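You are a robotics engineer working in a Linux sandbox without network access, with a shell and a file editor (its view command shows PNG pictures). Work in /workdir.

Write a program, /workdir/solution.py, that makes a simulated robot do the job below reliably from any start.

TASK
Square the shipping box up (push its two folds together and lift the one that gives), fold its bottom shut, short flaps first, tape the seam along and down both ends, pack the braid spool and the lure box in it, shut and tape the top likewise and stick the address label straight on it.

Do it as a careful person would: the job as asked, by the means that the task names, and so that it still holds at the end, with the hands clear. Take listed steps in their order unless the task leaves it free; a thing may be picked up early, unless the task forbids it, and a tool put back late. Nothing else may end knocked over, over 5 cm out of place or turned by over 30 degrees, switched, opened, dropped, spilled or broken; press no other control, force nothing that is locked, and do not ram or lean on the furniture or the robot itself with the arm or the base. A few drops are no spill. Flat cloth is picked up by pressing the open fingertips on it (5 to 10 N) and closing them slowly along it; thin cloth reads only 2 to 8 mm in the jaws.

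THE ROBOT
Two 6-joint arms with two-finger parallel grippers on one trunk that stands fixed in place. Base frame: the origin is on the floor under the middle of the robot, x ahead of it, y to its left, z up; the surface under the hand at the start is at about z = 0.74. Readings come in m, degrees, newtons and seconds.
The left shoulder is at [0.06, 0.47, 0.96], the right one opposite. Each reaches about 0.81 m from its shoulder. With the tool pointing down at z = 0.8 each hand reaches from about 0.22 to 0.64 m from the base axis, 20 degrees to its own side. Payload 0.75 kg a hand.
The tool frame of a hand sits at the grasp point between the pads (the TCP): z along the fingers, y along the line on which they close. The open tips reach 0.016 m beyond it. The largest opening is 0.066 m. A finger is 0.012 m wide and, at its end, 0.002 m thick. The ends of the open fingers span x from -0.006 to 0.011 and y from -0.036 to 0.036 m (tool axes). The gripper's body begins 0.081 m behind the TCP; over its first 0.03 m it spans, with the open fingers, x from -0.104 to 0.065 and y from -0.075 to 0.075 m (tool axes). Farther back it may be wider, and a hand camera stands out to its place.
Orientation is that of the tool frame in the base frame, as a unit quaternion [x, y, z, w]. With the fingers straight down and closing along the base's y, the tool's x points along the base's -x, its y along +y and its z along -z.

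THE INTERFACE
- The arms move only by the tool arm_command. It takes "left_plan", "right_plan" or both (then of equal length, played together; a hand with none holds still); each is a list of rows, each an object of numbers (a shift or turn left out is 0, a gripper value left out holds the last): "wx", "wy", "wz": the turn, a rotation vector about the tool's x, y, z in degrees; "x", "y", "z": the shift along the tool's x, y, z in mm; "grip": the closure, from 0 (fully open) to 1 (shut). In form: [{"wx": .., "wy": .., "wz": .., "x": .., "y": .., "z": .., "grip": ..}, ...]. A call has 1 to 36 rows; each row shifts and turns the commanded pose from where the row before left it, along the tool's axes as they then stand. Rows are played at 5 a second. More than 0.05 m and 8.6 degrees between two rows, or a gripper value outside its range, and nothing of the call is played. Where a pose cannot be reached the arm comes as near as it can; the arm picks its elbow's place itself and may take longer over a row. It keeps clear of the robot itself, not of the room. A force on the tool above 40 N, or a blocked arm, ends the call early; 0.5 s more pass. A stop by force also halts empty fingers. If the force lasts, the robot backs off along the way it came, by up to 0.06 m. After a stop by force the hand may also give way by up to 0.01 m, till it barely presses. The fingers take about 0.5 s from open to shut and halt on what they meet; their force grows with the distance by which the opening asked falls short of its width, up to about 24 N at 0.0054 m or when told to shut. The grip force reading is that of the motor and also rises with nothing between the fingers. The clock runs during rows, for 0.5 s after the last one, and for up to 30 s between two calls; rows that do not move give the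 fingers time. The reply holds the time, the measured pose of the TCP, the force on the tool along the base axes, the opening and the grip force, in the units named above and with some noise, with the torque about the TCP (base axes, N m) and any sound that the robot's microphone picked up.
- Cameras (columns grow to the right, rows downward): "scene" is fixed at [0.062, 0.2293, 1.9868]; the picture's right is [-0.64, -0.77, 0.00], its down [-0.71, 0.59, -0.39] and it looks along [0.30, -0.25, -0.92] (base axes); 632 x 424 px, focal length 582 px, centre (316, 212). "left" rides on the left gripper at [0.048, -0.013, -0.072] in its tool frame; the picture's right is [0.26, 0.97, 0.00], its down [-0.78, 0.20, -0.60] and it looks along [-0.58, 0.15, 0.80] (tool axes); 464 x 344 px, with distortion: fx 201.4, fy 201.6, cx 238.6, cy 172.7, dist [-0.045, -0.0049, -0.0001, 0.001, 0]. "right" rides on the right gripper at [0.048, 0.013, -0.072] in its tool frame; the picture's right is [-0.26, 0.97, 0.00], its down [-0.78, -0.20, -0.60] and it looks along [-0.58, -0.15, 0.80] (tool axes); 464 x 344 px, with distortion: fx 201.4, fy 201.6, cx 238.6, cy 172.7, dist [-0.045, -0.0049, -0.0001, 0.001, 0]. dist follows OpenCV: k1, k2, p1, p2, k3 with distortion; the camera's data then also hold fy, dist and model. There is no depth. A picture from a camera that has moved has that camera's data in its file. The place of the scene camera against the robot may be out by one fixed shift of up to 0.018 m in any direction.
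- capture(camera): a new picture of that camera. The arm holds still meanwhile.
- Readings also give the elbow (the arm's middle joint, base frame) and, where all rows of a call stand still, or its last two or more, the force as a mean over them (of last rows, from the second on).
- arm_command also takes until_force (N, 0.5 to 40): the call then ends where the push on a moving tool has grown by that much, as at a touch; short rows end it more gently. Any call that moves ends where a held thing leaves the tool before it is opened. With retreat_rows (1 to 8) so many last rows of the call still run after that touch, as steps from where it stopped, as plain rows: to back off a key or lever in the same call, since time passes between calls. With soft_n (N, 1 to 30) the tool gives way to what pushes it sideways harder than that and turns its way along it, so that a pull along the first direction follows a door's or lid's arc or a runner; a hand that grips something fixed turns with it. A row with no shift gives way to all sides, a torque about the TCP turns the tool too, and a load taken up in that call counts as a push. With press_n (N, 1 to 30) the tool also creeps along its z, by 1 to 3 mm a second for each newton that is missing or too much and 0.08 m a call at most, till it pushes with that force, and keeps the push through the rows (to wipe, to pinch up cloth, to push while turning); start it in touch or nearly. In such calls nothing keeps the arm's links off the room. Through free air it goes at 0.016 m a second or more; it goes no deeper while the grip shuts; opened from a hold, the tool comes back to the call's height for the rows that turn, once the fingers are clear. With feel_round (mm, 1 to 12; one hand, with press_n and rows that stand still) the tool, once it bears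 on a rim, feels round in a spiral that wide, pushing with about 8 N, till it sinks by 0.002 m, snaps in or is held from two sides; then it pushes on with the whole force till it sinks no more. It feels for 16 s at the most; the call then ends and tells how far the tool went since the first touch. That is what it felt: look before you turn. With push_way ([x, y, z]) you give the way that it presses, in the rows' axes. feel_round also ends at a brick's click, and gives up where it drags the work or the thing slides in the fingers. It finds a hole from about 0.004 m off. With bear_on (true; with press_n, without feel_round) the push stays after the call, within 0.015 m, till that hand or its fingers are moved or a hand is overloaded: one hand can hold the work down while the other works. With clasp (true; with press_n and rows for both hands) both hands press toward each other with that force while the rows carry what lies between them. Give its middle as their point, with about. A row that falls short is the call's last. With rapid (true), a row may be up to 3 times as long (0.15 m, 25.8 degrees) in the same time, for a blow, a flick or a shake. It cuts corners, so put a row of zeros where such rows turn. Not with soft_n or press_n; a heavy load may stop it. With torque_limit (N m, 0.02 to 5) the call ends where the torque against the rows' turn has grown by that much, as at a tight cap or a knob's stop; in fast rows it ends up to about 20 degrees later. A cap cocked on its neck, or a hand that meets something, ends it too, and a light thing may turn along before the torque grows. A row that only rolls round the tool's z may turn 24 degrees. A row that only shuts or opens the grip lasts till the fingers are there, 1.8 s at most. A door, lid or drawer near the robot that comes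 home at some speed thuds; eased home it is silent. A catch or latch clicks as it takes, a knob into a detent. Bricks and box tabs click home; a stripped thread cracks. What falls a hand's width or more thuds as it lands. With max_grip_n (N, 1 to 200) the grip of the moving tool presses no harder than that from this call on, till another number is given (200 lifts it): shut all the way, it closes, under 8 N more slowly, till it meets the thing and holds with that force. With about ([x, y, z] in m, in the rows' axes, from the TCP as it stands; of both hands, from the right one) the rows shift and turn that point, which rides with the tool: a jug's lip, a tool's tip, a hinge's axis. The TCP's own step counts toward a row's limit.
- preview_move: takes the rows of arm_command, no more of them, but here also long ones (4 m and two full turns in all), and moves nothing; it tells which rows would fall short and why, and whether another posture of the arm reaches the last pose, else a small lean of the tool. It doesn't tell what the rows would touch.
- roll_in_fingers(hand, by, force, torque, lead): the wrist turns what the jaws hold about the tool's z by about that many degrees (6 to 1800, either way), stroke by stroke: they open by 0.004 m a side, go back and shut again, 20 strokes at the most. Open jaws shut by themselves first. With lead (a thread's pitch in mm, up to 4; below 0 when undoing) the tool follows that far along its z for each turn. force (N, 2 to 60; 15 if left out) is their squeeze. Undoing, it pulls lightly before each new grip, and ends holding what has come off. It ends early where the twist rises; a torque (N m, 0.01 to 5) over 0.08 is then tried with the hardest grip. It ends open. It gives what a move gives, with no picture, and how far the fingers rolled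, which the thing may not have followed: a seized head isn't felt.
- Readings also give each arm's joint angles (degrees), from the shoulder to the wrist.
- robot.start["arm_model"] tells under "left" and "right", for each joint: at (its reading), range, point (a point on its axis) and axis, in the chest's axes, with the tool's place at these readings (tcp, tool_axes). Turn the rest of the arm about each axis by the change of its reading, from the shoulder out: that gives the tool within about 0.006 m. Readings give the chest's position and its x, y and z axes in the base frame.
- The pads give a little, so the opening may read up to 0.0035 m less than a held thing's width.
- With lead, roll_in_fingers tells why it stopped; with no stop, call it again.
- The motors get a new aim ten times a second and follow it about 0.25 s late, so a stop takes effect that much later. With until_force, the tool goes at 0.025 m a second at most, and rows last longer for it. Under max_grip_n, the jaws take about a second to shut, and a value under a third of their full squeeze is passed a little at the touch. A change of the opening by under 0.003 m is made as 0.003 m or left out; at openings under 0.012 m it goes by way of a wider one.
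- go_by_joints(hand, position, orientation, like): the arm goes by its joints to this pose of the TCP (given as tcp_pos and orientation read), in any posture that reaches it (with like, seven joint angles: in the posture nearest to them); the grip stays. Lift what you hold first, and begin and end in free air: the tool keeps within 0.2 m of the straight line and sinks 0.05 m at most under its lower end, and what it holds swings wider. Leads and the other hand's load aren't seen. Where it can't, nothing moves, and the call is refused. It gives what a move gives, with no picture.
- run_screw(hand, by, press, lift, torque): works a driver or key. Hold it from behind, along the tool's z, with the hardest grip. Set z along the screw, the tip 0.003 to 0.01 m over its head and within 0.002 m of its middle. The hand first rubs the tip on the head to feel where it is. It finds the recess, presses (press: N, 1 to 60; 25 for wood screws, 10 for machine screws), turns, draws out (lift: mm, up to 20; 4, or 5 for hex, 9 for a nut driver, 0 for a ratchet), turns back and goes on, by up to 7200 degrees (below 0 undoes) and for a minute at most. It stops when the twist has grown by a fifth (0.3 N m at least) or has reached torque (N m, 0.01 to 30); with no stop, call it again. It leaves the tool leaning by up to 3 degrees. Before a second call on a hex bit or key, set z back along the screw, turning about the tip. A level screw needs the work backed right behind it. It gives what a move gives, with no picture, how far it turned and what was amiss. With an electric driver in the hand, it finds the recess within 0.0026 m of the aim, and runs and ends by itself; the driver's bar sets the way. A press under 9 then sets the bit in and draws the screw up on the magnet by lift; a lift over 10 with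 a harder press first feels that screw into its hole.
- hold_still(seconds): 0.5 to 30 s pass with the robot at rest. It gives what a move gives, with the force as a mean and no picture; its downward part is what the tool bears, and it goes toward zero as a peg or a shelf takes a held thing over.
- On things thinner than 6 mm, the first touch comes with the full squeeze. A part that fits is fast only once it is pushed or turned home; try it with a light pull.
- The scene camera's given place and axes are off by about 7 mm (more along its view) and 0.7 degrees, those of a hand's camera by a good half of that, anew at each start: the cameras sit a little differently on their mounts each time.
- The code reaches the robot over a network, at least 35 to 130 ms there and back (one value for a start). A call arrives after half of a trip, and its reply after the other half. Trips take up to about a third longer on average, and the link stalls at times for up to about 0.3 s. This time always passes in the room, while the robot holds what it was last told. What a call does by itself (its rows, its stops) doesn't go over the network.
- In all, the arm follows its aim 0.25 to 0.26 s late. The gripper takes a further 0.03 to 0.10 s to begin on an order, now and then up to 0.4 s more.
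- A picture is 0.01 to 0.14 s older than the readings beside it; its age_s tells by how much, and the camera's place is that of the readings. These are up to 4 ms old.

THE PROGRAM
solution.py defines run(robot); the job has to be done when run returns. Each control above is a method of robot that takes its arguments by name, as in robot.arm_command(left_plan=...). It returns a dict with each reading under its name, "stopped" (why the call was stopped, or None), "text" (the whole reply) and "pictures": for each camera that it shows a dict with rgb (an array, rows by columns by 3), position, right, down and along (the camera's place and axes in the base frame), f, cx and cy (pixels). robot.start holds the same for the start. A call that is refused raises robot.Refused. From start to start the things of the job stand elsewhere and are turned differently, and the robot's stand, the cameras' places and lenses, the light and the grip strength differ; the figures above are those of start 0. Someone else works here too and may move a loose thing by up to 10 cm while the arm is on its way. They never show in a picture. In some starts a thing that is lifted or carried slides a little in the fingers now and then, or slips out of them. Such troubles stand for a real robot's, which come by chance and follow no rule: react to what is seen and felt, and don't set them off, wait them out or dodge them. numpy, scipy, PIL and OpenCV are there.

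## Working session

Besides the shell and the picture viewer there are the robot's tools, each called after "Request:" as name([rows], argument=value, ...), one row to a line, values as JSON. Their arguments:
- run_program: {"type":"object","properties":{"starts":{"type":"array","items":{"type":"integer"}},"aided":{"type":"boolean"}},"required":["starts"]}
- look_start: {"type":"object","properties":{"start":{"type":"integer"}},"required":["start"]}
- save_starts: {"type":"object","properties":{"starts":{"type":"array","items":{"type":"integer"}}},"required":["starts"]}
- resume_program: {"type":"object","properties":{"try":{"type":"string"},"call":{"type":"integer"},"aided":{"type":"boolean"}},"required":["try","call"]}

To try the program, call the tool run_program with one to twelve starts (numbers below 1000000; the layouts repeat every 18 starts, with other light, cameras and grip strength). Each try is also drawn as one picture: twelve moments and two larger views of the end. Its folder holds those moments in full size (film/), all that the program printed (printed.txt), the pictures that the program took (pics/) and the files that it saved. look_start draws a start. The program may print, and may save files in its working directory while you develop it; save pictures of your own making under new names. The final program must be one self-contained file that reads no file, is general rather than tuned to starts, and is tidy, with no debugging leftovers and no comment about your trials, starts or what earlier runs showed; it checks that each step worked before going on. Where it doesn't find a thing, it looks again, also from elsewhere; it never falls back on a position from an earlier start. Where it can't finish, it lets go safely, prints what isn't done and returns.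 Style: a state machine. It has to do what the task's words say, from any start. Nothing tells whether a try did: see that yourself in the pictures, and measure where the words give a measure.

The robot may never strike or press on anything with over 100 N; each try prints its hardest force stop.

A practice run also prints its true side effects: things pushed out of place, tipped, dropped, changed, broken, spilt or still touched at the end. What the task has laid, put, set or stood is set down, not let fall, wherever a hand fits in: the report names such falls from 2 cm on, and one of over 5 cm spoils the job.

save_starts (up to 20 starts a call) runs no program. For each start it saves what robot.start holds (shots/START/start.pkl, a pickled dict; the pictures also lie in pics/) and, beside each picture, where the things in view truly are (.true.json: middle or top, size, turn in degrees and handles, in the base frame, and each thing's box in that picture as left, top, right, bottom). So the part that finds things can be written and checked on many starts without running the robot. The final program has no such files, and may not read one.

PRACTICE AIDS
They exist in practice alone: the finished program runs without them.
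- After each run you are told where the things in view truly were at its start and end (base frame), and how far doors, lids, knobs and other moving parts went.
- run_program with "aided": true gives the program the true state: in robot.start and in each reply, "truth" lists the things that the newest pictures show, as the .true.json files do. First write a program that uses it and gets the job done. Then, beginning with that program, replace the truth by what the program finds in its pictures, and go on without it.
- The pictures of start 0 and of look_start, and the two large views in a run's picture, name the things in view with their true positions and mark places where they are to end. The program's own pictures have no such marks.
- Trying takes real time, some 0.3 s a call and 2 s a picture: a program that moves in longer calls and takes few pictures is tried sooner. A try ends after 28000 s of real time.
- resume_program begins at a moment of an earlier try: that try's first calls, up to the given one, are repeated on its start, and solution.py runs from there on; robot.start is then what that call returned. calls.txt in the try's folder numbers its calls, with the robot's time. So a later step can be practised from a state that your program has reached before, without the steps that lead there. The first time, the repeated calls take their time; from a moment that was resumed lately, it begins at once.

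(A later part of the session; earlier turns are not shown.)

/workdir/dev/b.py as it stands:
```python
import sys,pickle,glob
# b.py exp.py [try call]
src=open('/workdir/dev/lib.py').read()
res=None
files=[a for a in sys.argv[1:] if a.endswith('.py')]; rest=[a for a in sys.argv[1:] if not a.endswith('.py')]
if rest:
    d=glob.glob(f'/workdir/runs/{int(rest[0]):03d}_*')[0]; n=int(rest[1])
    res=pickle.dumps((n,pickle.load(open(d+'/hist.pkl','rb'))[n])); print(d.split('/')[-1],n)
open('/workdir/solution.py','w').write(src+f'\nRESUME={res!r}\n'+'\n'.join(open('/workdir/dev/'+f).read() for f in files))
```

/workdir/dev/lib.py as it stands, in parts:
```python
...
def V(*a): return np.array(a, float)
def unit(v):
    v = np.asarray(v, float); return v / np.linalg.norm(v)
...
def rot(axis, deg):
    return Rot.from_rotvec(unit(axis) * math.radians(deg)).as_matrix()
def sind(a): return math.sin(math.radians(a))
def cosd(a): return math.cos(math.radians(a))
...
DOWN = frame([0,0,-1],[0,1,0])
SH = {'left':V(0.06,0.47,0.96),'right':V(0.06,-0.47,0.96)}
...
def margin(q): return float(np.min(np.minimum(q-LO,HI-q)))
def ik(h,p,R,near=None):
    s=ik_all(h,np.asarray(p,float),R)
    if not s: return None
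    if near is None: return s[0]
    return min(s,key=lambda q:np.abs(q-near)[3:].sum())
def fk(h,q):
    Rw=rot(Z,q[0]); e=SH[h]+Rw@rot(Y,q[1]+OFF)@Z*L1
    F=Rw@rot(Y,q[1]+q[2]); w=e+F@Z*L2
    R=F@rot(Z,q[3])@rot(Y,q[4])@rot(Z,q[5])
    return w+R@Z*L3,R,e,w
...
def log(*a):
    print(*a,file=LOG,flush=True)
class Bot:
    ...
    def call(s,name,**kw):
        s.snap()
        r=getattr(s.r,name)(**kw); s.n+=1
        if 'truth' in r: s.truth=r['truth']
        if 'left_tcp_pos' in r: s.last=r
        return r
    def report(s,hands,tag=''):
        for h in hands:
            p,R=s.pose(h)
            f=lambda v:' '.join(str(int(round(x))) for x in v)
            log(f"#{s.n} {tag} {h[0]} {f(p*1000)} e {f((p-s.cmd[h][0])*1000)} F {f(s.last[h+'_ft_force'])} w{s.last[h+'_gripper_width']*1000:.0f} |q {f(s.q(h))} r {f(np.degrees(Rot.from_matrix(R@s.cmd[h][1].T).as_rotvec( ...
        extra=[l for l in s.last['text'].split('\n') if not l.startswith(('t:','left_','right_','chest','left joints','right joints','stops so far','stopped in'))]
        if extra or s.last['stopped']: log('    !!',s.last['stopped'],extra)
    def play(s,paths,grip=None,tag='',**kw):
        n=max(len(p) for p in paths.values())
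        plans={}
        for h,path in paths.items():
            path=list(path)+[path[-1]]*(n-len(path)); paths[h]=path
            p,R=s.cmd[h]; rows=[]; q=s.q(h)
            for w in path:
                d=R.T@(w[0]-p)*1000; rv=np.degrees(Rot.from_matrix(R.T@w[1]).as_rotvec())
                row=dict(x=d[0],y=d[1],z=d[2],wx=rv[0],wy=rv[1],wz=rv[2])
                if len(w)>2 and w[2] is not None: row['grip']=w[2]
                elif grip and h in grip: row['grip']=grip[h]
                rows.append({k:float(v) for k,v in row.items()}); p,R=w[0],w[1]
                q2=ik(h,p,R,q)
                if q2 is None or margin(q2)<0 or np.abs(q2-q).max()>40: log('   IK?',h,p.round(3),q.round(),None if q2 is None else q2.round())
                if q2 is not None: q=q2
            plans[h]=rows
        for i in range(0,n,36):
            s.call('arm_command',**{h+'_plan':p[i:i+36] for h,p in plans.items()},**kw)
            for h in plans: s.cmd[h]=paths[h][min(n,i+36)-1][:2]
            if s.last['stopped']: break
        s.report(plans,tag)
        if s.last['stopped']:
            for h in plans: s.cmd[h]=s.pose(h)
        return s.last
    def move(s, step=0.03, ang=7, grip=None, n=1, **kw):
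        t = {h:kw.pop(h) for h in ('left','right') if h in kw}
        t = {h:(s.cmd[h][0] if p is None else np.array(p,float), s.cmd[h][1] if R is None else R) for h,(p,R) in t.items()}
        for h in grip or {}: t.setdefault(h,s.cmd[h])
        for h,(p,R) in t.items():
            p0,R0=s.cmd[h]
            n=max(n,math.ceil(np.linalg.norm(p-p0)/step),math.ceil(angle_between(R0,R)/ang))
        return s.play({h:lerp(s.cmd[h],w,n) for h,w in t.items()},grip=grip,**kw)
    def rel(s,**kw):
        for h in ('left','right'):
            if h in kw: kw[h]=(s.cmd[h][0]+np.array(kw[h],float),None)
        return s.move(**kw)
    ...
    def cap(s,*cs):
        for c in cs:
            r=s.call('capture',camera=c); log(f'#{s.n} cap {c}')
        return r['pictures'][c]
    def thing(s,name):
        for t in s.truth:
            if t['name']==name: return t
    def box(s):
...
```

Request:
run_program(starts=[7], aided=true)

```text
start 7: the program ran to its end; ended at 17 s after 18 calls; force stops 0; side effects: order carton back is still touched; picture: runs/007_start7/film.png
truly, at the start (base frame, m): shipping box middle [0.4, -0.09, 0.742], turned -90.0 degrees; braid spool middle [0.394, 0.173, 0.76], turned -99.0 degrees; shipping box inside top [0.355, -0.09, 0.828], turned -90.0 degrees; lure box middle [0.249, 0.2, 0.757], turned 90.0 degrees; address label middle [0.52, 0.14, 0.815], turned -90.0 degrees; shipping box front bottom flap middle [0.306, -0.09, 0.742], turned to 0.0 degrees (shut 90.0, open 0.0); shipping box left bottom flap middle [0.31, -0.055, 0.749], turned to 0.0 degrees (shut 90.0, open 0.0); shipping box back bottom flap middle [0.306, -0.26, 0.752], turned to 0.0 degrees (shut 90.0, open 0.0); shipping box left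 wall middle [0.4, -0.055, 0.749], turned to 2.0 degrees (shut 90.0, open 0.0); shipping box back wall middle [0.4, -0.26, 0.752], turned to 178.0 degrees (shut 90.0, open 0.0); label feeder middle [0.546, 0.14, 0.777], turned -90.0 degrees; shipping box left top flap middle [0.49, -0.055, 0.749], turned to 0.0 degrees (shut 90.0, open 0.0); shipping box front top flap middle [0.494, -0.09, 0.742], turned to 0.0 degrees (shut 90.0, open 0.0); shipping box back top flap middle [0.494, -0.26, 0.752], turned to 0.0 degrees (shut 90.0, open 0.0); black crank grip middle [0.43, 0.485, 0.766], turned -90.0 degrees; gold cap nut middle [0.5, 0.5, 0.757], turned -90.0 degrees
truly, at the end (base frame, m): braid spool middle [0.394, 0.173, 0.76], turned -99.0 degrees; shipping box inside top [0.354, -0.06, 0.829], turned -89.0 degrees; lure box middle [0.249, 0.2, 0.757], turned 90.0 degrees; address label middle [0.52, 0.14, 0.815], turned -90.0 degrees; shipping box left wall middle [0.398, -0.024, 0.749], turned to 2.0 degrees (shut 90.0, open 0.0); shipping box back wall middle [0.4, -0.229, 0.752], turned to 178.0 degrees (shut 90.0, open 0.0); red tape gun middle [0.414, -0.491, 0.769], turned 10.0 degrees; shipping box left top flap middle [0.488, -0.023, 0.749], turned to 0.0 degrees (shut 90.0, open 0.0); shipping box front top flap middle [0.492, -0.058, 0.742], turned to 0.0 degrees (shut 90.0, open 0.0); shipping box back top flap middle [0.494, -0.228, 0.752], turned to 0.0 degrees (shut 90.0, open 0.0); shipping box left bottom flap middle [0.308, -0.025, 0.749], turned to 0.0 degrees (shut 90.0, open 0.0); shipping box back bottom flap middle [0.306, -0.23, 0.752], turned to 0.0 degrees (shut 90.0, open 0.0); shipping box front bottom flap middle [0.304, -0.06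, 0.742], turned to 0.0 degrees (shut 90.0, open 0.0); label feeder middle [0.546, 0.14, 0.777], turned -90.0 degrees; leaflet middle [0.734, -0.175, 0.873], turned -90.0 degrees; duster middle [0.633, -0.719, 0.757], its own corners [[0.624, -0.624, 0.742], [0.617, -0.697, 0.741], [0.687, -0.816, 0.741], [0.562, -0.746, 0.744]], 22% lying open
truly, parts that move: shipping box front bottom flap turns from 90 (shut) to 0 (open) degrees: 0 at the start, 0 to 0 on the way, 0 at the end; shipping box left bottom flap turns from 90 (shut) to 0 (open) degrees: 0 at the start, 0 to 0 on the way, 0 at the end; shipping box back bottom flap turns from 90 (shut) to 0 (open) degrees: 0 at the start, 0 to 0 on the way, 0 at the end; shipping box left wall turns from 90 (shut) to 0 (open) degrees: 2 at the start, 2 to 2 on the way, 2 at the end; shipping box back wall turns from 90 (shut) to 0 (open) degrees: 178 at the start, 178 to 178 on the way, 178 at the end; shipping box left top flap turns from 90 (shut) to 0 (open) degrees: 0 at the start, 0 to 0 on the way, 0 at the end; shipping box front top flap turns from 90 (shut) to 0 (open) degrees: 0 at the start, 0 to 0 on the way, 0 at the end; shipping box back top flap turns from 90 (shut) to 0 (open) degrees: 0 at the start, 0 to 0 on the way, 0 at the end
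```

```bash
cd /workdir/dev; ./L
```

```text
/workdir/runs/007_start7
#1  l 412 20 872 e 2 4 0 F -8 9 -1 w66
#1  r 402 -394 875 e 2 3 5 F 0 1 2 w0
#2  l 416 16 764 e 6 0 7 F 1 -1 2 w66
#2  r 403 -392 757 e 3 5 5 F -2 0 11 w0
#3  l 417 2 759 e 9 9 2 F -7 11 3 w66
#3  r 403 -384 757 e 3 -15 5 F -4 -11 14 w0
    BOX[0.4, -0.085, 0.742] y-90 t0 lw=2
#4  l 410 -1 760 e 2 6 -9 F -3 4 -2 w66
    BOX[0.399, -0.085, 0.742] y-90 t0 lw=2
#5  l 408 0 763 e 0 8 -18 F 0 2 -3 w66
    BOX[0.399, -0.084, 0.742] y-90 t0 lw=2
#6  l 408 -1 775 e 0 8 -19 F -1 1 -4 w66
    BOX[0.399, -0.083, 0.742] y-90 t0 lw=2
#7  l 409 -3 787 e 1 8 -18 F 0 1 -4 w66
    BOX[0.399, -0.082, 0.742] y-90 t0 lw=2
#8  l 409 -9 800 e 1 6 -14 F -3 4 -2 w66
#8  r 403 -378 757 e 3 -12 5 F -4 -11 13 w0
    BOX[0.398, -0.08, 0.742] y-90 t0 lw=2
#9  l 411 -17 816 e 3 4 -6 F -7 9 0 w66
#9  r 403 -376 757 e 3 -13 5 F -6 -10 12 w0
    BOX[0.398, -0.077, 0.742] y-89 t0 lw=2
#10  l 411 -22 828 e 3 3 -2 F -8 11 1 w66
#10  r 404 -374 757 e 4 -14 5 F -8 -12 16 w0
    BOX[0.398, -0.076, 0.742] y-89 t0 lw=2
#11  l 411 -28 836 e 3 3 -1 F -9 13 0 w66
#11  r 403 -374 757 e 3 -17 5 F -6 -13 16 w0
    BOX[0.398, -0.075, 0.742] y-89 t0 lw=2
#12  l 411 -32 843 e 3 4 -2 F -10 13 0 w66
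#12  r 404 -370 757 e 4 -16 5 F -6 -13 11 w0
    BOX[0.398, -0.071, 0.742] y-89 t0 lw=2
#13  l 411 -38 851 e 3 3 -3 F -9 14 -1 w66
#13  r 404 -366 757 e 4 -15 5 F -6 -12 14 w0
    BOX[0.398, -0.067, 0.742] y-89 t0 lw=2
#14  l 411 -42 859 e 3 3 -2 F -8 13 0 w66
#14  r 404 -363 757 e 4 -15 5 F -5 -11 12 w0
    BOX[0.398, -0.064, 0.742] y-89 t0 lw=2
   IK? left [ 0.408 -0.051  0.869] [-54.  63.  24.  -6.  85. -54.] None
#15  l 411 -46 864 e 3 5 -5 F -3 7 1 w66
#15  r 404 -359 758 e 4 -14 5 F -5 -10 12 w0
    !! None ['left hand out of reach, approached as far as the arm can: row 1 (row 1: joint 2 at its end (1 is at the shoulder); short by 0.004 m and 0.0 degrees)']
    BOX[0.398, -0.06, 0.742] y-89 t0 lw=2
    lw=2
```

```bash
cd /workdir/dev; python3 - <<'EOF'
s=open('lib.py').read()
s=s.replace("""    def report(s,hands,tag=''):
""","""    def report(s,hands,tag=''):
        s.data=getattr(s,'data',[]); s.data.append((s.n,dict(s.cmd),{k:v for k,v in s.last.items() if k not in('pictures','truth')},list(hands))); pickle.dump(s.data,open('data.pkl','wb'))
""")
open('lib.py','w').write(s)
EOF
cat > e2.py <<'EOF'
def tcp(tip,R,off): return tip-R@off
def exp(b):
    rng=np.random.default_rng(0)
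    for k in range(14):
        b.move(left=(V(0.36,0.22,0.98)+rng.uniform(-.06,.06,3),Rot.from_rotvec(rng.uniform(-.4,.4,3)).as_matrix()@DOWN),right=(V(0.36,-0.25,0.98)+rng.uniform(-.06,.06,3),Rot.from_rotvec(rng.uniform(-.4,.4,3)).as_matrix()@DOWN))
    RL=rot(X,-10)@DOWN; RR=rot(X,3)@DOWN
    tipL=V(0,0.033,0.016)
    b.move(left=(tcp(V(0.40,0.045,0.85),RL,tipL),RL), right=(V(0.40,-0.397,0.87),RR),grip={'left':0,'right':1})
    b.move(left=(tcp(V(0.40,0.045,0.736),RL,tipL),RL), right=(V(0.40,-0.397,0.754),RR),step=0.015)
    b.rel(left=(-0.002,-0.018,0),right=(0,0.02,0),n=5); b.box()
    b.rel(left=(0,0,0),right=(0,0,0),n=10,clasp=True,press_n=10); b.box(); log(b.last['text'][-500:])
    for k in range(6):
        b.rel(left=(0,0,0.012),right=(0,0,0),n=5,clasp=True,press_n=10); b.box()
    b.cap('scene','left','right'); b.box()
EOF
python3 b.py e2.py
```

```text
(no output)
```

Request:
run_program(starts=[7], aided=true)

```text
start 7: the program ran to its end; ended at 44 s after 27 calls; force stops 0; side effects: order carton is still touched; order carton back is still touched; picture: runs/008_start7/film.png
truly, at the start (base frame, m): shipping box middle [0.4, -0.09, 0.742], turned -90.0 degrees; braid spool middle [0.394, 0.173, 0.76], turned -99.0 degrees; shipping box inside top [0.355, -0.09, 0.828], turned -90.0 degrees; lure box middle [0.249, 0.2, 0.757], turned 90.0 degrees; address label middle [0.52, 0.14, 0.815], turned -90.0 degrees; shipping box front bottom flap middle [0.306, -0.09, 0.742], turned to 0.0 degrees (shut 90.0, open 0.0); shipping box left bottom flap middle [0.31, -0.055, 0.749], turned to 0.0 degrees (shut 90.0, open 0.0); shipping box back bottom flap middle [0.306, -0.26, 0.752], turned to 0.0 degrees (shut 90.0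, open 0.0); shipping box left wall middle [0.4, -0.055, 0.749], turned to 2.0 degrees (shut 90.0, open 0.0); shipping box back wall middle [0.4, -0.26, 0.752], turned to 178.0 degrees (shut 90.0, open 0.0); label feeder middle [0.546, 0.14, 0.777], turned -90.0 degrees; shipping box left top flap middle [0.49, -0.055, 0.749], turned to 0.0 degrees (shut 90.0, open 0.0); shipping box front top flap middle [0.494, -0.09, 0.742], turned to 0.0 degrees (shut 90.0, open 0.0); shipping box back top flap middle [0.494, -0.26, 0.752], turned to 0.0 degrees (shut 90.0, open 0.0); black crank grip middle [0.43, 0.485, 0.766], turned -90.0 degrees; gold cap nut middle [0.5, 0.5, 0.757], turned -90.0 degrees
truly, at the end (base frame, m): shipping box middle [0.407, -0.082, 0.776], turned -91.0 degrees; braid spool middle [0.394, 0.173, 0.76], turned -99.0 degrees; shipping box inside top [0.363, -0.092, 0.863], turned -91.0 degrees; lure box middle [0.249, 0.2, 0.757], turned 90.0 degrees; address label middle [0.52, 0.14, 0.815], turned -90.0 degrees; shipping box left wall middle [0.408, -0.048, 0.787], turned to 2.0 degrees (shut 90.0, open 0.0); shipping box left top flap middle [0.498, -0.05, 0.787], turned to 0.0 degrees (shut 90.0, open 0.0); red tape gun middle [0.414, -0.491, 0.769], turned 10.0 degrees; shipping box left bottom flap middle [0.318, -0.046, 0.788], turned to 0.0 degrees (shut 90.0, open 0.0); shipping box front top flap middle [0.501, -0.084, 0.775], turned to 0.0 degrees (shut 90.0, open 0.0); shipping box back wall middle [0.403, -0.252, 0.766], turned to 178.0 degrees (shut 90.0, open 0.0); shipping box front bottom flap middle [0.313, -0.08, 0.777], turned to -0.0 degrees (shut 90.0, open 0.0); shipping box back top flap middle [0.497, -0.254, 0.765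], turned to 0.0 degrees (shut 90.0, open 0.0); shipping box back bottom flap middle [0.31, -0.25, 0.767], turned to 0.0 degrees (shut 90.0, open 0.0); label feeder middle [0.546, 0.14, 0.777], turned -90.0 degrees; leaflet middle [0.734, -0.175, 0.873], turned -90.0 degrees
truly, parts that move: shipping box front bottom flap turns from 90 (shut) to 0 (open) degrees: 0 at the start, 0 to 0 on the way, -0 at the end; shipping box left bottom flap turns from 90 (shut) to 0 (open) degrees: 0 at the start, 0 to 0 on the way, 0 at the end; shipping box back bottom flap turns from 90 (shut) to 0 (open) degrees: 0 at the start, 0 to 0 on the way, 0 at the end; shipping box left wall turns from 90 (shut) to 0 (open) degrees: 2 at the start, 2 to 2 on the way, 2 at the end; shipping box back wall turns from 90 (shut) to 0 (open) degrees: 178 at the start, 178 to 178 on the way, 178 at the end; shipping box left top flap turns from 90 (shut) to 0 (open) degrees: 0 at the start, 0 to 0 on the way, 0 at the end; shipping box front top flap turns from 90 (shut) to 0 (open) degrees: 0 at the start, 0 to 0 on the way, 0 at the end; shipping box back top flap turns from 90 (shut) to 0 (open) degrees: 0 at the start, 0 to 0 on the way, 0 at the end
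```

```bash
cd /workdir/dev; ./L | tail -n +31
```

```text
#15  r 402 -392 875 e 2 5 5 F -1 0 2 w0
#16  l 403 14 764 e 3 -1 6 F 0 -1 2 w66
#16  r 405 -390 758 e 5 7 3 F 1 0 2 w0
#17  l 406 6 759 e 8 9 2 F -9 13 7 w66
#17  r 405 -388 757 e 5 -11 3 F -4 -10 10 w0
    BOX[0.4, -0.089, 0.742] y-90 t0 lw=2
#18  l 410 -1 758 e 11 2 1 F -10 19 9 w66
#18  r 404 -382 757 e 5 -5 3 F -6 -13 11 w0
    BOX[0.4, -0.083, 0.742] y-90 t0 lw=2
orce: [-6.5, -13.3, 10.8]
right_mean force: [-5.12, -11.75, 10.68]
right_wrist_torque: [0.03, -0.03, -0.01]
right_gripper_width: 0.0
right_grip_force: 15.4
right_joint angles: [12.6, 25.7, 0.0, 120.0, 5.7, 33.7, 9.9]
right_elbow: [0.239, -0.4299, 1.204]
left joints allow a turn about the tool's z of: [220.0, -120.0]
right joints allow a turn about the tool's z of: [160.0, -180.0]
chest position: [-0.0003, 0.0003, 0.96]
chest axes: [[1.0, 0.0, 0.0004], [0.0, 1.0, -0.0001], [-0.0004, 0.0001, 1.0]]
#19  l 410 -1 762 e 12 2 -8 F -9 16 2 w66
#19  r 404 -382 757 e 4 -5 3 F -7 -15 12 w0
    BOX[0.401, -0.083, 0.744] y-90 t0 lw=2
#20  l 411 -1 769 e 13 2 -12 F -6 16 0 w66
#20  r 404 -381 757 e 4 -4 3 F -6 -16 13 w0
    BOX[0.401, -0.082, 0.749] y-90 t2 lw=2
#21  l 414 -1 778 e 16 1 -16 F -4 14 -1 w66
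#21  r 404 -381 757 e 4 -4 3 F -8 -19 13 w0
    BOX[0.403, -0.082, 0.756] y-91 t3 lw=2
#22  l 416 -2 787 e 18 1 -19 F -5 18 -3 w66
#22  r 404 -381 757 e 4 -4 3 F -8 -21 14 w0
    BOX[0.404, -0.083, 0.762] y-91 t4 lw=2
#23  l 418 -3 796 e 20 0 -21 F -4 15 -2 w66
#23  r 404 -381 757 e 4 -4 3 F -7 -23 11 w0
    BOX[0.406, -0.083, 0.769] y-91 t5 lw=2
#24  l 420 -3 806 e 22 0 -23 F -3 16 -2 w66
#24  r 404 -380 757 e 4 -3 3 F -8 -23 12 w0
    BOX[0.407, -0.082, 0.776] y-91 t7 lw=2
    BOX[0.407, -0.082, 0.776] y-91 t7 lw=2
```

```bash
cd /workdir/dev; cat >> lib.py <<'EOF'
def jac(h,q):
    p,R,e,w=fk(h,q); Rw=rot(Z,q[0]); F=Rw@rot(Y,q[1]+q[2])
    axes=[Z,Rw@Y,Rw@Y,F@Z,F@rot(Z,q[3])@Y,R@Z]; pts=[SH[h],SH[h],e,w,w,w]
    return np.column_stack([np.r_[np.cross(a,p-o),a] for a,o in zip(axes,pts)])
EOF
cat > t.py <<'EOF'
from lib import *
D=pickle.load(open('../runs/008_start7/data.pkl','rb'))
for h in ('left','right'):
    A=[];B=[]
    for n,cmd,r,hs in D:
        if n>17: break
        p=np.array(r[h+'_tcp_pos']);R=Rot.from_quat(r[h+'_orientation']).as_matrix()
        q=ik(h,p,R); qc=ik(h,*cmd[h])
        tau=-jac(h,q).T@np.r_[r[h+'_ft_force'],r[h+'_wrist_torque']]
        A.append(np.radians(qc-q));B.append(tau)
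        if h=='right': print(n,np.degrees(A[-1]).round(1),tau.round(2))
    A=np.array(A);B=np.array(B)
    for j in range(6):
        k=np.polyfit(A[:,j],B[:,j],1); print(h,j,k.round(2),np.std(np.polyval(k,A[:,j])-B[:,j]).round(2),np.abs(B[:14,j]).max().round(2))
EOF
python3 t.py
```

```text
left 0 [29.33  0.12] 0.37 0.78
left 1 [-12.76   0.03] 0.72 0.97
left 2 [140.82  -0.16] 1.31 2.87
left 3 [-6.28  0.02] 0.19 0.36
left 4 [33.82 -0.7 ] 1.33 1.82
left 5 [9.04 0.03] 0.04 0.11
1 [-0.  -0.5  0.2 -0.1  0.1  0.2] [ 0.37 -0.25  1.6  -0.2   1.2  -0.03]
2 [ 0.3  0.5  0.4 -0.4  0.3 -0.2] [-0.09  0.8   0.84 -0.09  0.13 -0.04]
3 [-0.2 -0.9  0.7 -0.1 -0.5  0.1] [ 0.2  -0.1   2.26 -0.09  1.53 -0.02]
4 [-0.1 -0.5  0.3 -0.5 -0.1  0.2] [ 0.07  0.13  1.83 -0.19  1.   -0.04]
5 [ 0.3 -0.3  0.2 -0.5  0.4  0.6] [ 0.45 -0.38  1.11  0.19  0.95  0.02]
6 [ 0.2  0.5 -0.5 -0.2  0.5 -0.3] [ 0.43 -0.31 -1.95 -0.05 -1.18 -0.03]
7 [ 0.  -0.6 -0.9 -0.   0.  -0.2] [-0.11 -1.37 -0.86 -0.09  0.01 -0.06]
8 [-0.3  0.4 -0.4  0.1  0.2 -0.3] [-1.43 -0.66 -2.16 -0.07 -1.28 -0.09]
9 [ 0.4 -1.1  0.7 -0.7 -0.3  0.5] [0.22 0.25 2.22 0.04 1.43 0.04]
10 [-0.2  0.2 -0.1 -0.4  0.2  0.6] [ 0.03 -0.4  -2.03  0.02 -1.22  0.03]
11 [-0.3 -1.   0.7 -0.5 -0.6 -0.3] [-0.09 -0.15  1.95 -0.08  1.42 -0.09]
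12 [-0.2 -0.   0.1 -0.1 -0.1  0.7] [-0.23 -0.46 -1.9   0.23 -1.1   0.09]
13 [ 0.7 -0.7  0.6 -0.7 -0.2  1. ] [-0.07  0.18  1.91 -0.03  1.08  0.03]
14 [ 0.3  0.9 -1.2 -0.4  0.5 -0.4] [ 0.36 -0.71 -2.36 -0.26 -1.28 -0.07]
15 [-0.3  0.5  0.4 -0.8 -0.1  0.5] [-0.07  0.68  0.26 -0.05 -0.19 -0.02]
16 [-0.4  0.1  0.9 -1.6 -0.4  1. ] [ 0.08  0.85  0.6  -0.08  0.04 -0.07]
17 [ 2.2  0.5  0.1 -0.9 -0.2  1.6] [ 3.01  2.39 -0.98  1.11 -1.11  0.1 ]
right 0 [65.59  0.01] 0.44 1.43
right 1 [15.27  0.06] 0.79 1.37
right 2 [132.98  -0.15] 1.05 2.36
right 3 [-9.81 -0.06] 0.29 0.26
right 4 [-99.33   0.05] 0.91 1.53
right 5 [ 4.42 -0.04] 0.04 0.09
```

```bash
cd /workdir/dev; cat > e3.py <<'EOF'
def about(b,h,off,R):
    p,R0=b.cmd[h]; return (p+R0@off-R@off,R)
def exp(b):
    tipR=V(0,0,0.012); tipL=V(0,0.033,0.012)
    def test():
        b.box()
        return b.thing('shipping box left wall')['now']>4
    b.rel(left=(0,0,0),right=(0,0,0.006),n=5,clasp=True,press_n=15)
    if test(): return
    for f in (20,24):
        b.rel(left=(0,0,0),right=(0,0,0),n=8,clasp=True,press_n=f)
        if test(): return
    b.cap('right','left')
    for a in (7,11,15,19):
        b.move(right=about(b,'right',tipR,rot(X,a+7)@DOWN),left=about(b,'left',tipL,rot(X,-10+(a-3))@DOWN),n=8,clasp=True,press_n=22)
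        if test(): return
    b.cap('right','left')
EOF
python3 b.py e3.py 8 24
```

```text
008_start7 24
```

Request:
resume_program(try="008_start7", call=24, aided=true)

```text
start 7: the program ran to its end; ended at 55 s after 11 calls; force stops 0; side effects: order carton back is still touched; picture: runs/009_start7/film.png
truly, at the start (base frame, m): shipping box middle [0.4, -0.09, 0.742], turned -90.0 degrees; braid spool middle [0.394, 0.173, 0.76], turned -99.0 degrees; shipping box inside top [0.355, -0.09, 0.828], turned -90.0 degrees; lure box middle [0.249, 0.2, 0.757], turned 90.0 degrees; address label middle [0.52, 0.14, 0.815], turned -90.0 degrees; shipping box front bottom flap middle [0.306, -0.09, 0.742], turned to 0.0 degrees (shut 90.0, open 0.0); shipping box left bottom flap middle [0.31, -0.055, 0.749], turned to 0.0 degrees (shut 90.0, open 0.0); shipping box back bottom flap middle [0.306, -0.26, 0.752], turned to 0.0 degrees (shut 90.0, open 0.0); shipping box left wall middle [0.4, -0.055, 0.749], turned to 2.0 degrees (shut 90.0, open 0.0); shipping box back wall middle [0.4, -0.26, 0.752], turned to 178.0 degrees (shut 90.0, open 0.0); label feeder middle [0.546, 0.14, 0.777], turned -90.0 degrees; shipping box left top flap middle [0.49, -0.055, 0.749], turned to 0.0 degrees (shut 90.0, open 0.0); shipping box front top flap middle [0.494, -0.09, 0.742], turned to 0.0 degrees (shut 90.0, open 0.0); shipping box back top flap middle [0.494, -0.26, 0.752], turned to 0.0 degrees (shut 90.0, open 0.0); black crank grip middle [0.43, 0.485, 0.766], turned -90.0 degrees; gold cap nut middle [0.5, 0.5, 0.757], turned -90.0 degrees
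truly, at the end (base frame, m): braid spool middle [0.394, 0.173, 0.76], turned -99.0 degrees; shipping box inside top [0.394, -0.046, 0.828], turned -97.0 degrees; lure box middle [0.249, 0.2, 0.757], turned 90.0 degrees; address label middle [0.52, 0.14, 0.815], turned -90.0 degrees; shipping box left wall middle [0.443, -0.017, 0.749], turned to 2.0 degrees (shut 90.0, open 0.0); shipping box left top flap middle [0.532, -0.028, 0.749], turned to 0.1 degrees (shut 90.0, open 0.0); shipping box back wall middle [0.417, -0.22, 0.752], turned to 178.0 degrees (shut 90.0, open 0.0); shipping box right bottom flap middle [0.323, -0.243, 0.745], turned to 0.3 degrees (shut 90.0, open 0.0); shipping box front top flap middle [0.532, -0.064, 0.742], turned to 0.3 degrees (shut 90.0, open 0.0); red tape gun middle [0.414, -0.491, 0.769], turned 10.0 degrees; shipping box back top flap middle [0.51, -0.232, 0.752], turned to -0.1 degrees (shut 90.0, open 0.0); shipping box back bottom flap middle [0.324, -0.208, 0.752], turned to 0.0 degrees (shut 90.0, open 0.0); shipping box left bottom flap middle [0.354, -0.005, 0.749], turned to -0.2 degrees (shut 90.0, open 0.0); label feeder middle [0.546, 0.14, 0.777], turned -90.0 degrees; shipping box front bottom flap middle [0.346, -0.039, 0.742], turned to 0.4 degrees (shut 90.0, open 0.0); leaflet middle [0.734, -0.175, 0.873], turned -90.0 degrees
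truly, parts that move: shipping box front bottom flap turns from 90 (shut) to 0 (open) degrees: 0 at the start, 0 to 0.5 on the way, 0.4 at the end; shipping box left bottom flap turns from 90 (shut) to 0 (open) degrees: 0 at the start, -0.4 to 0 on the way, -0.2 at the end; shipping box back bottom flap turns from 90 (shut) to 0 (open) degrees: 0 at the start, 0 to 0 on the way, 0 at the end; shipping box left wall turns from 90 (shut) to 0 (open) degrees: 2 at the start, 2 to 2 on the way, 2 at the end; shipping box back wall turns from 90 (shut) to 0 (open) degrees: 178 at the start, 178 to 178 on the way, 178 at the end; shipping box left top flap turns from 90 (shut) to 0 (open) degrees: 0 at the start, 0 to 0.1 on the way, 0.1 at the end; shipping box front top flap turns from 90 (shut) to 0 (open) degrees: 0 at the start, 0 to 0.3 on the way, 0.3 at the end; shipping box back top flap turns from 90 (shut) to 0 (open) degrees: 0 at the start, -0.1 to 0 on the way, -0.1 at the end
```

```bash
cd /workdir/dev; ./L; ./P 4 1
```

```text
/workdir/runs/009_start7
#25  l 436 2 817 e 38 4 -12 F -10 29 1 w66
#25  r 401 -373 757 e 1 4 -3 F -4 -18 -1 w0
    BOX[0.417, -0.076, 0.784] y-94 t8 lw=2
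#26  l 448 3 814 e 49 6 -16 F -10 33 2 w66
#26  r 399 -371 758 e -1 6 -2 F -6 -25 -2 w0
    BOX[0.425, -0.075, 0.782] y-96 t8 lw=2
#27  l 463 4 810 e 65 7 -20 F -6 34 2 w66
#27  r 401 -368 760 e 1 9 0 F -10 -28 1 w0
    BOX[0.436, -0.073, 0.78] y-98 t7 lw=2
#30  l 473 7 825 e 75 11 -2 F -4 4 0 w66
#30  r 399 -362 759 e -1 17 -1 F -2 -2 0 w0
    !! stopped in row 4 (left hand): the arm was blocked (hand on something outside); the commanded pose is now the measured one ['left hand out of reach, approached as far as the arm can: row 3 (row 3: joint 2 at its end (1 is at the shoulder); short by 0.0 m and 0.0 degrees)']
    BOX[0.438, -0.063, 0.748] y-98 t2 lw=2
   IK? left [0.473 0.007 0.825] [-48.  69.  20.  -1.  86. -54.] None
   IK? left [0.472 0.007 0.825] [-48.  69.  20.  -1.  86. -54.] None
   IK? left [0.472 0.007 0.824] [-48.  69.  20.  -1.  86. -54.] None
   IK? left [0.472 0.007 0.824] [-48.  69.  20.  -1.  86. -54.] None
   IK? left [0.471 0.007 0.824] [-48.  69.  20.  -1.  86. -54.] None
   IK? left [0.471 0.007 0.824] [-48.  69.  20.  -1.  86. -54.] None
   IK? left [0.471 0.006 0.823] [-48.  69.  20.  -1.  86. -54.] None
   IK? left [0.47  0.006 0.823] [-48.  69.  20.  -1.  86. -54.] None
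#31  l 476 4 846 e 6 -2 22 F -10 11 6 w66
#31  r 400 -356 760 e 1 9 2 F -1 0 0 w0
    !! None ['left hand out of reach, approached as far as the arm can: row 1 (row 1: joint 2 at its end (1 is at the shoulder); short by 0.0 m and 0.0 degrees)']
    BOX[0.438, -0.061, 0.742] y-98 t0 lw=2
   IK? left [0.47  0.006 0.823] [-48.  69.  16.  -1.  88. -54.] None
   IK? left [0.47  0.006 0.823] [-48.  69.  16.  -1.  88. -54.] None
   IK? left [0.47  0.006 0.822] [-48.  69.  16.  -1.  88. -54.] None
   IK? left [0.47  0.006 0.822] [-48.  69.  16.  -1.  88. -54.] None
   IK? left [0.47  0.006 0.822] [-48.  69.  16.  -1.  88. -54.] None
   IK? left [0.47  0.006 0.821] [-48.  69.  16.  -1.  88. -54.] None
   IK? left [0.47  0.006 0.821] [-48.  69.  16.  -1.  88. -54.] None
   IK? left [0.47  0.005 0.821] [-48.  69.  16.  -1.  88. -54.] None
#32  l 476 4 846 e 6 -2 25 F -9 11 6 w66
#32  r 402 -353 762 e 3 13 4 F -2 -2 0 w0
    !! None ['left hand out of reach, approached as far as the arm can: row 1 (row 1: joint 2 at its end (1 is at the shoulder); short by 0.0 m and 0.0 degrees)']
    BOX[0.438, -0.058, 0.742] y-97 t0 lw=2
   IK? left [0.47  0.005 0.821] [-48.  69.  16.  -1.  89. -54.] None
   IK? left [0.47  0.005 0.82 ] [-48.  69.  16.  -1.  89. -54.] None
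   IK? left [0.47  0.005 0.82 ] [-48.  69.  16.  -1.  89. -54.] None
   IK? left [0.47  0.005 0.82 ] [-48.  69.  16.  -1.  89. -54.] None
   IK? left [0.47  0.005 0.819] [-48.  69.  16.  -1.  89. -54.] None
   IK? left [0.47  0.005 0.819] [-48.  69.  16.  -1.  89. -54.] None
   IK? left [0.47  0.005 0.819] [-48.  69.  16.  -1.  89. -54.] None
   IK? left [0.47  0.005 0.819] [-48.  69.  16.  -1.  89. -54.] None
#33  l 476 2 849 e 5 -3 30 F -2 3 7 w66
#33  r 402 -346 763 e 4 20 5 F -3 -2 0 w0
    !! None ['left hand out of reach, approached as far as the arm can: row 1 (row 1: joint 2 at its end (1 is at the shoulder); short by 0.0 m and 0.0 degrees)']
    BOX[0.439, -0.052, 0.742] y-97 t0 lw=2
```

```bash
cd /workdir/dev; cat >> lib.py <<'EOF'
TIP=V(0,0,0.016)
def at(tip,R,off=TIP): return (np.asarray(tip,float)-R@off,R)
def lean(d,deg,R=DOWN):
    """tool whose wrist leans toward horizontal direction d"""
    return rot(np.cross(Z,unit(d)),deg)@R
EOF
sed -i "s/if q2 is None or margin(q2)<0 or np.abs(q2-q).max()>40: log(/if (q2 is None or margin(q2)<0 or np.abs(q2-q).max()>40) and not warned: warned=True; log(/; s/p,R=s.cmd\[h\]; rows=\[\]; q=s.q(h)/p,R=s.cmd[h]; rows=[]; q=s.q(h); warned=False/; s/log('    !!',s.last\['stopped'\],extra)/log('    !!',str(s.last['stopped'])[:150],str(extra)[:150])/" lib.py
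cat > e2.py <<'EOF'
def exp(b):
    RL=lean(V(-0.6,0.8,0),20); RR=lean(-X,15)
    y=-0.27
    b.move(left=at(V(0.44,-0.02,0.82),RL), right=at(V(0.30,y,0.82),RR),grip={'left':1,'right':1})
    b.move(left=at(V(0.44,-0.02,0.732),RL), right=at(V(0.295,y,0.738),RR),step=0.015)
    b.rel(right=(0.022,0,0),n=5); b.box(); b.cap('right')
    hx,hz=0.399,0.742
    for a in range(10,131,10):
        r=0.081
        b.move(right=at(V(hx-r*cosd(a)-0.004,y,hz+r*sind(a)-0.003),RR),step=0.006); b.box()
        if a in(30,90): b.cap('right')
    b.move(right=at(V(0.36,y,0.86),RR),step=0.01); b.box()
    b.move(right=at(V(0.30,y,0.86),RR),step=0.02); b.box()
    b.call('hold_still',seconds=5); b.box()
    b.cap('right','scene'); b.box()
EOF
python3 b.py e2.py
```

```text
(no output)
```

Request:
run_program(starts=[4], aided=true)

```text
start 4: the program ran to its end; ended at 31 s after 24 calls; force stops 0; side effects: order carton left is still touched; picture: runs/010_start4/film.png
truly, at the start (base frame, m): shipping box middle [0.45, -0.09, 0.742], turned -90.0 degrees; braid spool middle [0.41, 0.085, 0.76], turned -173.0 degrees; shipping box inside top [0.405, -0.09, 0.828], turned -90.0 degrees; lure box middle [0.389, 0.234, 0.757], turned -20.0 degrees; address label middle [0.57, 0.14, 0.815], turned -90.0 degrees; shipping box front bottom flap middle [0.356, -0.09, 0.742], turned to 0.0 degrees (shut 90.0, open 0.0); shipping box left bottom flap middle [0.36, -0.055, 0.749], turned to 0.0 degrees (shut 90.0, open 0.0); shipping box back bottom flap middle [0.356, -0.26, 0.752], turned to 0.0 degrees (shut 90.0, open 0.0); shipping box left wall middle [0.45, -0.055, 0.749], turned to 2.0 degrees (shut 90.0, open 0.0); shipping box back wall middle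 [0.45, -0.26, 0.752], turned to 178.0 degrees (shut 90.0, open 0.0); label feeder middle [0.596, 0.14, 0.777], turned -90.0 degrees; shipping box left top flap middle [0.54, -0.055, 0.749], turned to 0.0 degrees (shut 90.0, open 0.0); shipping box front top flap middle [0.544, -0.09, 0.742], turned to 0.0 degrees (shut 90.0, open 0.0); shipping box back top flap middle [0.544, -0.26, 0.752], turned to 0.0 degrees (shut 90.0, open 0.0); black crank grip middle [0.48, 0.485, 0.766], turned -90.0 degrees; gold cap nut middle [0.55, 0.5, 0.757], turned -90.0 degrees
truly, at the end (base frame, m): shipping box middle [0.454, -0.095, 0.742], turned -90.0 degrees; braid spool middle [0.41, 0.085, 0.76], turned -173.0 degrees; shipping box inside top [0.41, -0.095, 0.828], turned -90.0 degrees; lure box middle [0.389, 0.234, 0.757], turned -20.0 degrees; address label middle [0.57, 0.14, 0.815], turned -90.0 degrees; shipping box left wall middle [0.454, -0.06, 0.749], turned to 2.0 degrees (shut 90.0, open 0.0); shipping box left bottom flap middle [0.364, -0.06, 0.749], turned to 0.0 degrees (shut 90.0, open 0.0); shipping box left top flap middle [0.544, -0.06, 0.749], turned to 0.0 degrees (shut 90.0, open 0.0); shipping box front bottom flap middle [0.361, -0.096, 0.742], turned to 0.0 degrees (shut 90.0, open 0.0); shipping box front top flap middle [0.548, -0.095, 0.742], turned to 0.0 degrees (shut 90.0, open 0.0); shipping box back bottom flap middle [0.361, -0.265, 0.752], turned to -0.5 degrees (shut 90.0, open 0.0); shipping box back wall middle [0.455, -0.265, 0.752], turned to 178.0 degrees (shut 90.0, open 0.0); label feeder middle [0.596, 0.14, 0.777], turned -90.0 degrees; shipping box back top flap middle [0.549, -0.265, 0.752], turned to 0.0 degrees (shut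 90.0, open 0.0); red tape gun middle [0.464, -0.491, 0.769], turned 10.0 degrees; leaflet middle [0.784, -0.175, 0.873], turned -90.0 degrees
truly, parts that move: shipping box front bottom flap turns from 90 (shut) to 0 (open) degrees: 0 at the start, 0 to 0 on the way, 0 at the end; shipping box left bottom flap turns from 90 (shut) to 0 (open) degrees: 0 at the start, 0 to 0 on the way, 0 at the end; shipping box back bottom flap turns from 90 (shut) to 0 (open) degrees: 0 at the start, -0.5 to 0 on the way, -0.5 at the end; shipping box left wall turns from 90 (shut) to 0 (open) degrees: 2 at the start, 2 to 2 on the way, 2 at the end; shipping box back wall turns from 90 (shut) to 0 (open) degrees: 178 at the start, 178 to 178 on the way, 178 at the end; shipping box left top flap turns from 90 (shut) to 0 (open) degrees: 0 at the start, 0 to 0 on the way, 0 at the end; shipping box front top flap turns from 90 (shut) to 0 (open) degrees: 0 at the start, 0 to 0 on the way, 0 at the end; shipping box back top flap turns from 90 (shut) to 0 (open) degrees: 0 at the start, 0 to 0 on the way, 0 at the end
```

```bash
cd /workdir/dev; ./L; ./P 5 0.8
```

```text
/workdir/runs/010_start4
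#1  l 437 -13 835 e 1 3 0 F -6 9 1 w0
#1  r 298 -264 840 e 2 6 5 F 0 1 2 w0
#2  l 443 -20 767 e 7 -5 20 F -7 9 16 w0
#2  r 297 -266 758 e 6 4 5 F 2 1 2 w0
#3  r 298 -266 757 e -15 4 3 F -25 -9 28 w0
    BOX[0.453, -0.094, 0.742] y-90 t0 lw=2
#5  r 309 -271 765 e -2 -1 -3 F -1 -1 -4 w0
    BOX[0.454, -0.095, 0.742] y-90 t0 lw=2
#6  r 311 -270 778 e -4 0 -4 F -2 0 -4 w0
    BOX[0.454, -0.095, 0.742] y-90 t0 lw=2
#7  r 316 -271 791 e -4 -1 -4 F -2 0 -4 w0
    BOX[0.454, -0.095, 0.742] y-90 t0 lw=2
#9  r 325 -270 802 e -4 0 -4 F -1 0 -4 w0
    BOX[0.454, -0.095, 0.742] y-90 t0 lw=2
#10  r 335 -270 813 e -4 0 -4 F -1 -1 -4 w0
    BOX[0.454, -0.095, 0.742] y-90 t0 lw=2
#11  r 346 -270 820 e -4 0 -5 F -2 -1 -4 w0
    BOX[0.454, -0.095, 0.742] y-90 t0 lw=2
#12  r 359 -269 829 e -4 1 -2 F -3 -1 -2 w0
    BOX[0.454, -0.095, 0.742] y-90 t0 lw=2
#13  r 373 -268 835 e -4 2 1 F -5 -3 1 w0
    BOX[0.454, -0.095, 0.742] y-90 t0 lw=2
#14  r 387 -268 836 e -4 2 1 F -6 -3 1 w0
    BOX[0.454, -0.095, 0.742] y-90 t0 lw=2
#16  r 401 -268 835 e -4 2 1 F -6 -3 2 w0
    BOX[0.454, -0.095, 0.742] y-90 t0 lw=2
#17  r 415 -268 831 e -3 2 1 F -6 -3 1 w0
    BOX[0.454, -0.095, 0.742] y-90 t0 lw=2
#18  r 426 -268 825 e -5 2 1 F -6 -2 1 w0
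    BOX[0.454, -0.095, 0.742] y-90 t0 lw=2
#19  r 438 -268 817 e -5 2 0 F -5 -2 1 w0
    BOX[0.454, -0.095, 0.742] y-90 t0 lw=2
#20  r 358 -269 874 e 2 1 -2 F 6 3 -2 w0
    BOX[0.454, -0.095, 0.742] y-90 t0 lw=2
#21  r 298 -270 876 e 2 1 0 F 4 3 -2 w0
    BOX[0.454, -0.095, 0.742] y-90 t0 lw=2
    BOX[0.454, -0.095, 0.742] y-90 t0 lw=2
    BOX[0.454, -0.095, 0.742] y-90 t0 lw=2
```

```bash
cd /workdir/dev; cat > e5.py <<'EOF'
def sync(b,h,p,R):
    b.call('go_by_joints',hand=h,position=[float(x) for x in p],orientation=[float(x) for x in Rot.from_matrix(R).as_quat()])
    b.cmd[h]=(np.array(p,float),R); b.report([h],'sync')
def exp(b):
    rng=np.random.default_rng(1)
    sync(b,'left',V(0.36,0.25,1.0),DOWN); sync(b,'right',V(0.36,-0.25,1.0),DOWN)
    for k in range(50):
        t={}
        for h,sg in (('left',1),('right',-1)):
            while True:
                if k%2==0: p,R=V(0.38,0.27*sg,1.0)+rng.uniform(-1,1,3)*V(.1,.12,.1),Rot.from_rotvec(rng.uniform(-.6,.6,3)).as_matrix()@DOWN
                else: p,R=b.cmd[h][0]+rng.uniform(-.02,.02,3),Rot.from_rotvec(rng.uniform(-.05,.05,3)).as_matrix()@b.cmd[h][1]
                q=ik(h,p,R)
                if q is not None and margin(q)>12 and q[4]>25 and q[2]>35: break
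            t[h]=(p,R)
        qa={h:ik(h,*b.cmd[h]) for h in t}; qb={h:ik(h,*t[h]) for h in t}
        n=20 if k%2==0 else 3
        b.play({h:[fk(h,qa[h]+(qb[h]-qa[h])*i/n)[:2] for i in range(1,n+1)] for h in t})
EOF
python3 b.py e5.py
```

```text
(no output)
```

Request:
run_program(starts=[4], aided=true)

```text
start 4: the program ran to its end; ended at 145 s after 52 calls; force stops 0; side effects: none; picture: runs/011_start4/film.png
truly, at the start (base frame, m): shipping box middle [0.45, -0.09, 0.742], turned -90.0 degrees; braid spool middle [0.41, 0.085, 0.76], turned -173.0 degrees; shipping box inside top [0.405, -0.09, 0.828], turned -90.0 degrees; lure box middle [0.389, 0.234, 0.757], turned -20.0 degrees; address label middle [0.57, 0.14, 0.815], turned -90.0 degrees; shipping box front bottom flap middle [0.356, -0.09, 0.742], turned to 0.0 degrees (shut 90.0, open 0.0); shipping box left bottom flap middle [0.36, -0.055, 0.749], turned to 0.0 degrees (shut 90.0, open 0.0); shipping box back bottom flap middle [0.356, -0.26, 0.752], turned to 0.0 degrees (shut 90.0, open 0.0); shipping box left wall middle [0.45, -0.055, 0.749], turned to 2.0 degrees (shut 90.0, open 0.0); shipping box back wall middle [0.45, -0.26, 0.752], turned to 178.0 degrees (shut 90.0, open 0.0); label feeder middle [0.596, 0.14, 0.777], turned -90.0 degrees; shipping box left top flap middle [0.54, -0.055, 0.749], turned to 0.0 degrees (shut 90.0, open 0.0); shipping box front top flap middle [0.544, -0.09, 0.742], turned to 0.0 degrees (shut 90.0, open 0.0); shipping box back top flap middle [0.544, -0.26, 0.752], turned to 0.0 degrees (shut 90.0, open 0.0); black crank grip middle [0.48, 0.485, 0.766], turned -90.0 degrees; gold cap nut middle [0.55, 0.5,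 0.757], turned -90.0 degrees
truly, at the end (base frame, m): shipping box middle [0.45, -0.09, 0.742], turned -90.0 degrees; braid spool middle [0.41, 0.085, 0.76], turned -173.0 degrees; shipping box inside top [0.405, -0.09, 0.828], turned -90.0 degrees; lure box middle [0.389, 0.234, 0.757], turned -20.0 degrees; address label middle [0.57, 0.14, 0.815], turned -90.0 degrees; shipping box back wall middle [0.45, -0.26, 0.752], turned to 178.0 degrees (shut 90.0, open 0.0); shipping box back bottom flap middle [0.356, -0.26, 0.752], turned to 0.0 degrees (shut 90.0, open 0.0); red tape gun middle [0.464, -0.491, 0.769], turned 10.0 degrees; shipping box back top flap middle [0.544, -0.26, 0.752], turned to 0.0 degrees (shut 90.0, open 0.0); shipping box front bottom flap middle [0.356, -0.09, 0.742], turned to 0.0 degrees (shut 90.0, open 0.0); shipping box front top flap middle [0.544, -0.09, 0.742], turned to 0.0 degrees (shut 90.0, open 0.0); shipping box left wall middle [0.45, -0.055, 0.749], turned to 2.0 degrees (shut 90.0, open 0.0); shipping box left bottom flap middle [0.36, -0.055, 0.749], turned to 0.0 degrees (shut 90.0, open 0.0); shipping box left top flap middle [0.54, -0.055, 0.749], turned to 0.0 degrees (shut 90.0, open 0.0); black crank grip middle [0.48, 0.485, 0.766], turned -90.0 degrees; leaflet middle [0.784, -0.175, 0.873], turned -90.0 degrees
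truly, parts that move: shipping box front bottom flap turns from 90 (shut) to 0 (open) degrees: 0 at the start, 0 to 0 on the way, 0 at the end; shipping box left bottom flap turns from 90 (shut) to 0 (open) degrees: 0 at the start, 0 to 0 on the way, 0 at the end; shipping box back bottom flap turns from 90 (shut) to 0 (open) degrees: 0 at the start, 0 to 0 on the way, 0 at the end; shipping box left wall turns from 90 (shut) to 0 (open) degrees: 2 at the start, 2 to 2 on the way, 2 at the end; shipping box back wall turns from 90 (shut) to 0 (open) degrees: 178 at the start, 178 to 178 on the way, 178 at the end; shipping box left top flap turns from 90 (shut) to 0 (open) degrees: 0 at the start, 0 to 0 on the way, 0 at the end; shipping box front top flap turns from 90 (shut) to 0 (open) degrees: 0 at the start, 0 to 0 on the way, 0 at the end; shipping box back top flap turns from 90 (shut) to 0 (open) degrees: 0 at the start, 0 to 0 on the way, 0 at the end
```

```bash
cd /workdir/dev; ./L | head -5; ./L | grep -c '!!'; cat > t.py <<'EOF'
from lib import *
import glob
D=pickle.load(open(sorted(glob.glob('../runs/*'))[-1]+'/data.pkl','rb'))
for h in ('left','right'):
    Q=[];C=[];T=[]
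    for n,cmd,r,hs in D[1:]:
        p=np.array(r[h+'_tcp_pos']);R=Rot.from_quat(r[h+'_orientation']).as_matrix()
        q=ik(h,p,R); Q.append(q); C.append(ik(h,*cmd[h])); T.append(-jac(h,q)[:3].T@r[h+'_ft_force'])
    Q=np.array(Q);C=np.array(C);E=(C-Q)[1:];dq=np.diff(Q,axis=0);T=np.array(T)[1:]
    for j in range(6):
        up=dq[:,j]>0.5; dn=dq[:,j]<-0.5
        print(h,j,'up %.2f %.2f  dn %.2f %.2f'%(E[up,j].mean(),E[up,j].std(),E[dn,j].mean(),E[dn,j].std()),'tau %.2f %.2f'%(T[up,j].mean(),T[dn,j].mean()), 'corr', np.round([np.corrcoef(E[up|dn,j]-np.where(up,E[up,j].mean(),E[dn,j].mean())[up|dn],Q[1:][up|dn,k])[0,1] for k in range(6)],1))
EOF
python3 t.py
```

```text
/workdir/runs/011_start4
#1 sync l 359 249 990 e -1 -1 -10 F 5 -3 0 w66
#2 sync r 360 -248 991 e 0 2 -9 F 6 6 1 w66
#3  l 380 376 924 e -2 -2 -5 F 2 -3 1 w66
#3  r 346 -203 951 e 0 -3 -10 F 5 5 0 w66
0
left 0 up 0.22 0.09  dn -0.29 0.11 tau 0.39 -0.36 corr [-0.3  0.  -0.   0.2  0.2 -0.2]
left 1 up -0.20 0.12  dn -1.14 0.30 tau -0.16 -0.23 corr [-0.1 -0.7  0.6  0.2 -0.3 -0.3]
left 2 up -0.12 0.11  dn -0.95 0.09 tau 1.61 -1.63 corr [-0.  -0.3  0.4  0.2 -0.2  0.1]
left 3 up 0.22 0.21  dn -0.29 0.27 tau -0.06 0.08 corr [-0.5 -0.2  0.2  0.8  0.1 -0.5]
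left 4 up 0.04 0.13  dn -0.28 0.18 tau -0.49 0.76 corr [-0.2  0.4 -0.3  0.1  0.4 -0.3]
left 5 up 0.28 0.20  dn -0.31 0.13 tau -0.00 -0.00 corr [ 0.1  0.2 -0.1 -0.3  0.   0.2]
right 0 up 0.33 0.11  dn -0.37 0.15 tau 0.24 -0.20 corr [ 0.1  0.1 -0.1 -0.   0.2 -0. ]
right 1 up -0.17 0.20  dn -1.07 0.27 tau -0.66 -0.09 corr [-0.2 -0.6  0.5  0.3 -0.5  0.2]
right 2 up 0.09 0.15  dn -1.16 0.29 tau 2.02 -2.34 corr [-0.4 -0.3  0.2  0.1 -0.1 -0.3]
right 3 up 0.34 0.23  dn -0.26 0.19 tau -0.09 0.04 corr [-0.2 -0.4  0.3  0.5 -0.4  0.2]
right 4 up -0.00 0.29  dn -0.37 0.22 tau -1.05 0.80 corr [ 0.2  0.5 -0.5 -0.1  0.5  0. ]
right 5 up 0.27 0.22  dn -0.38 0.27 tau 0.00 -0.00 corr [ 0.4  0.2 -0.2 -0.5  0.2  0.1]
```

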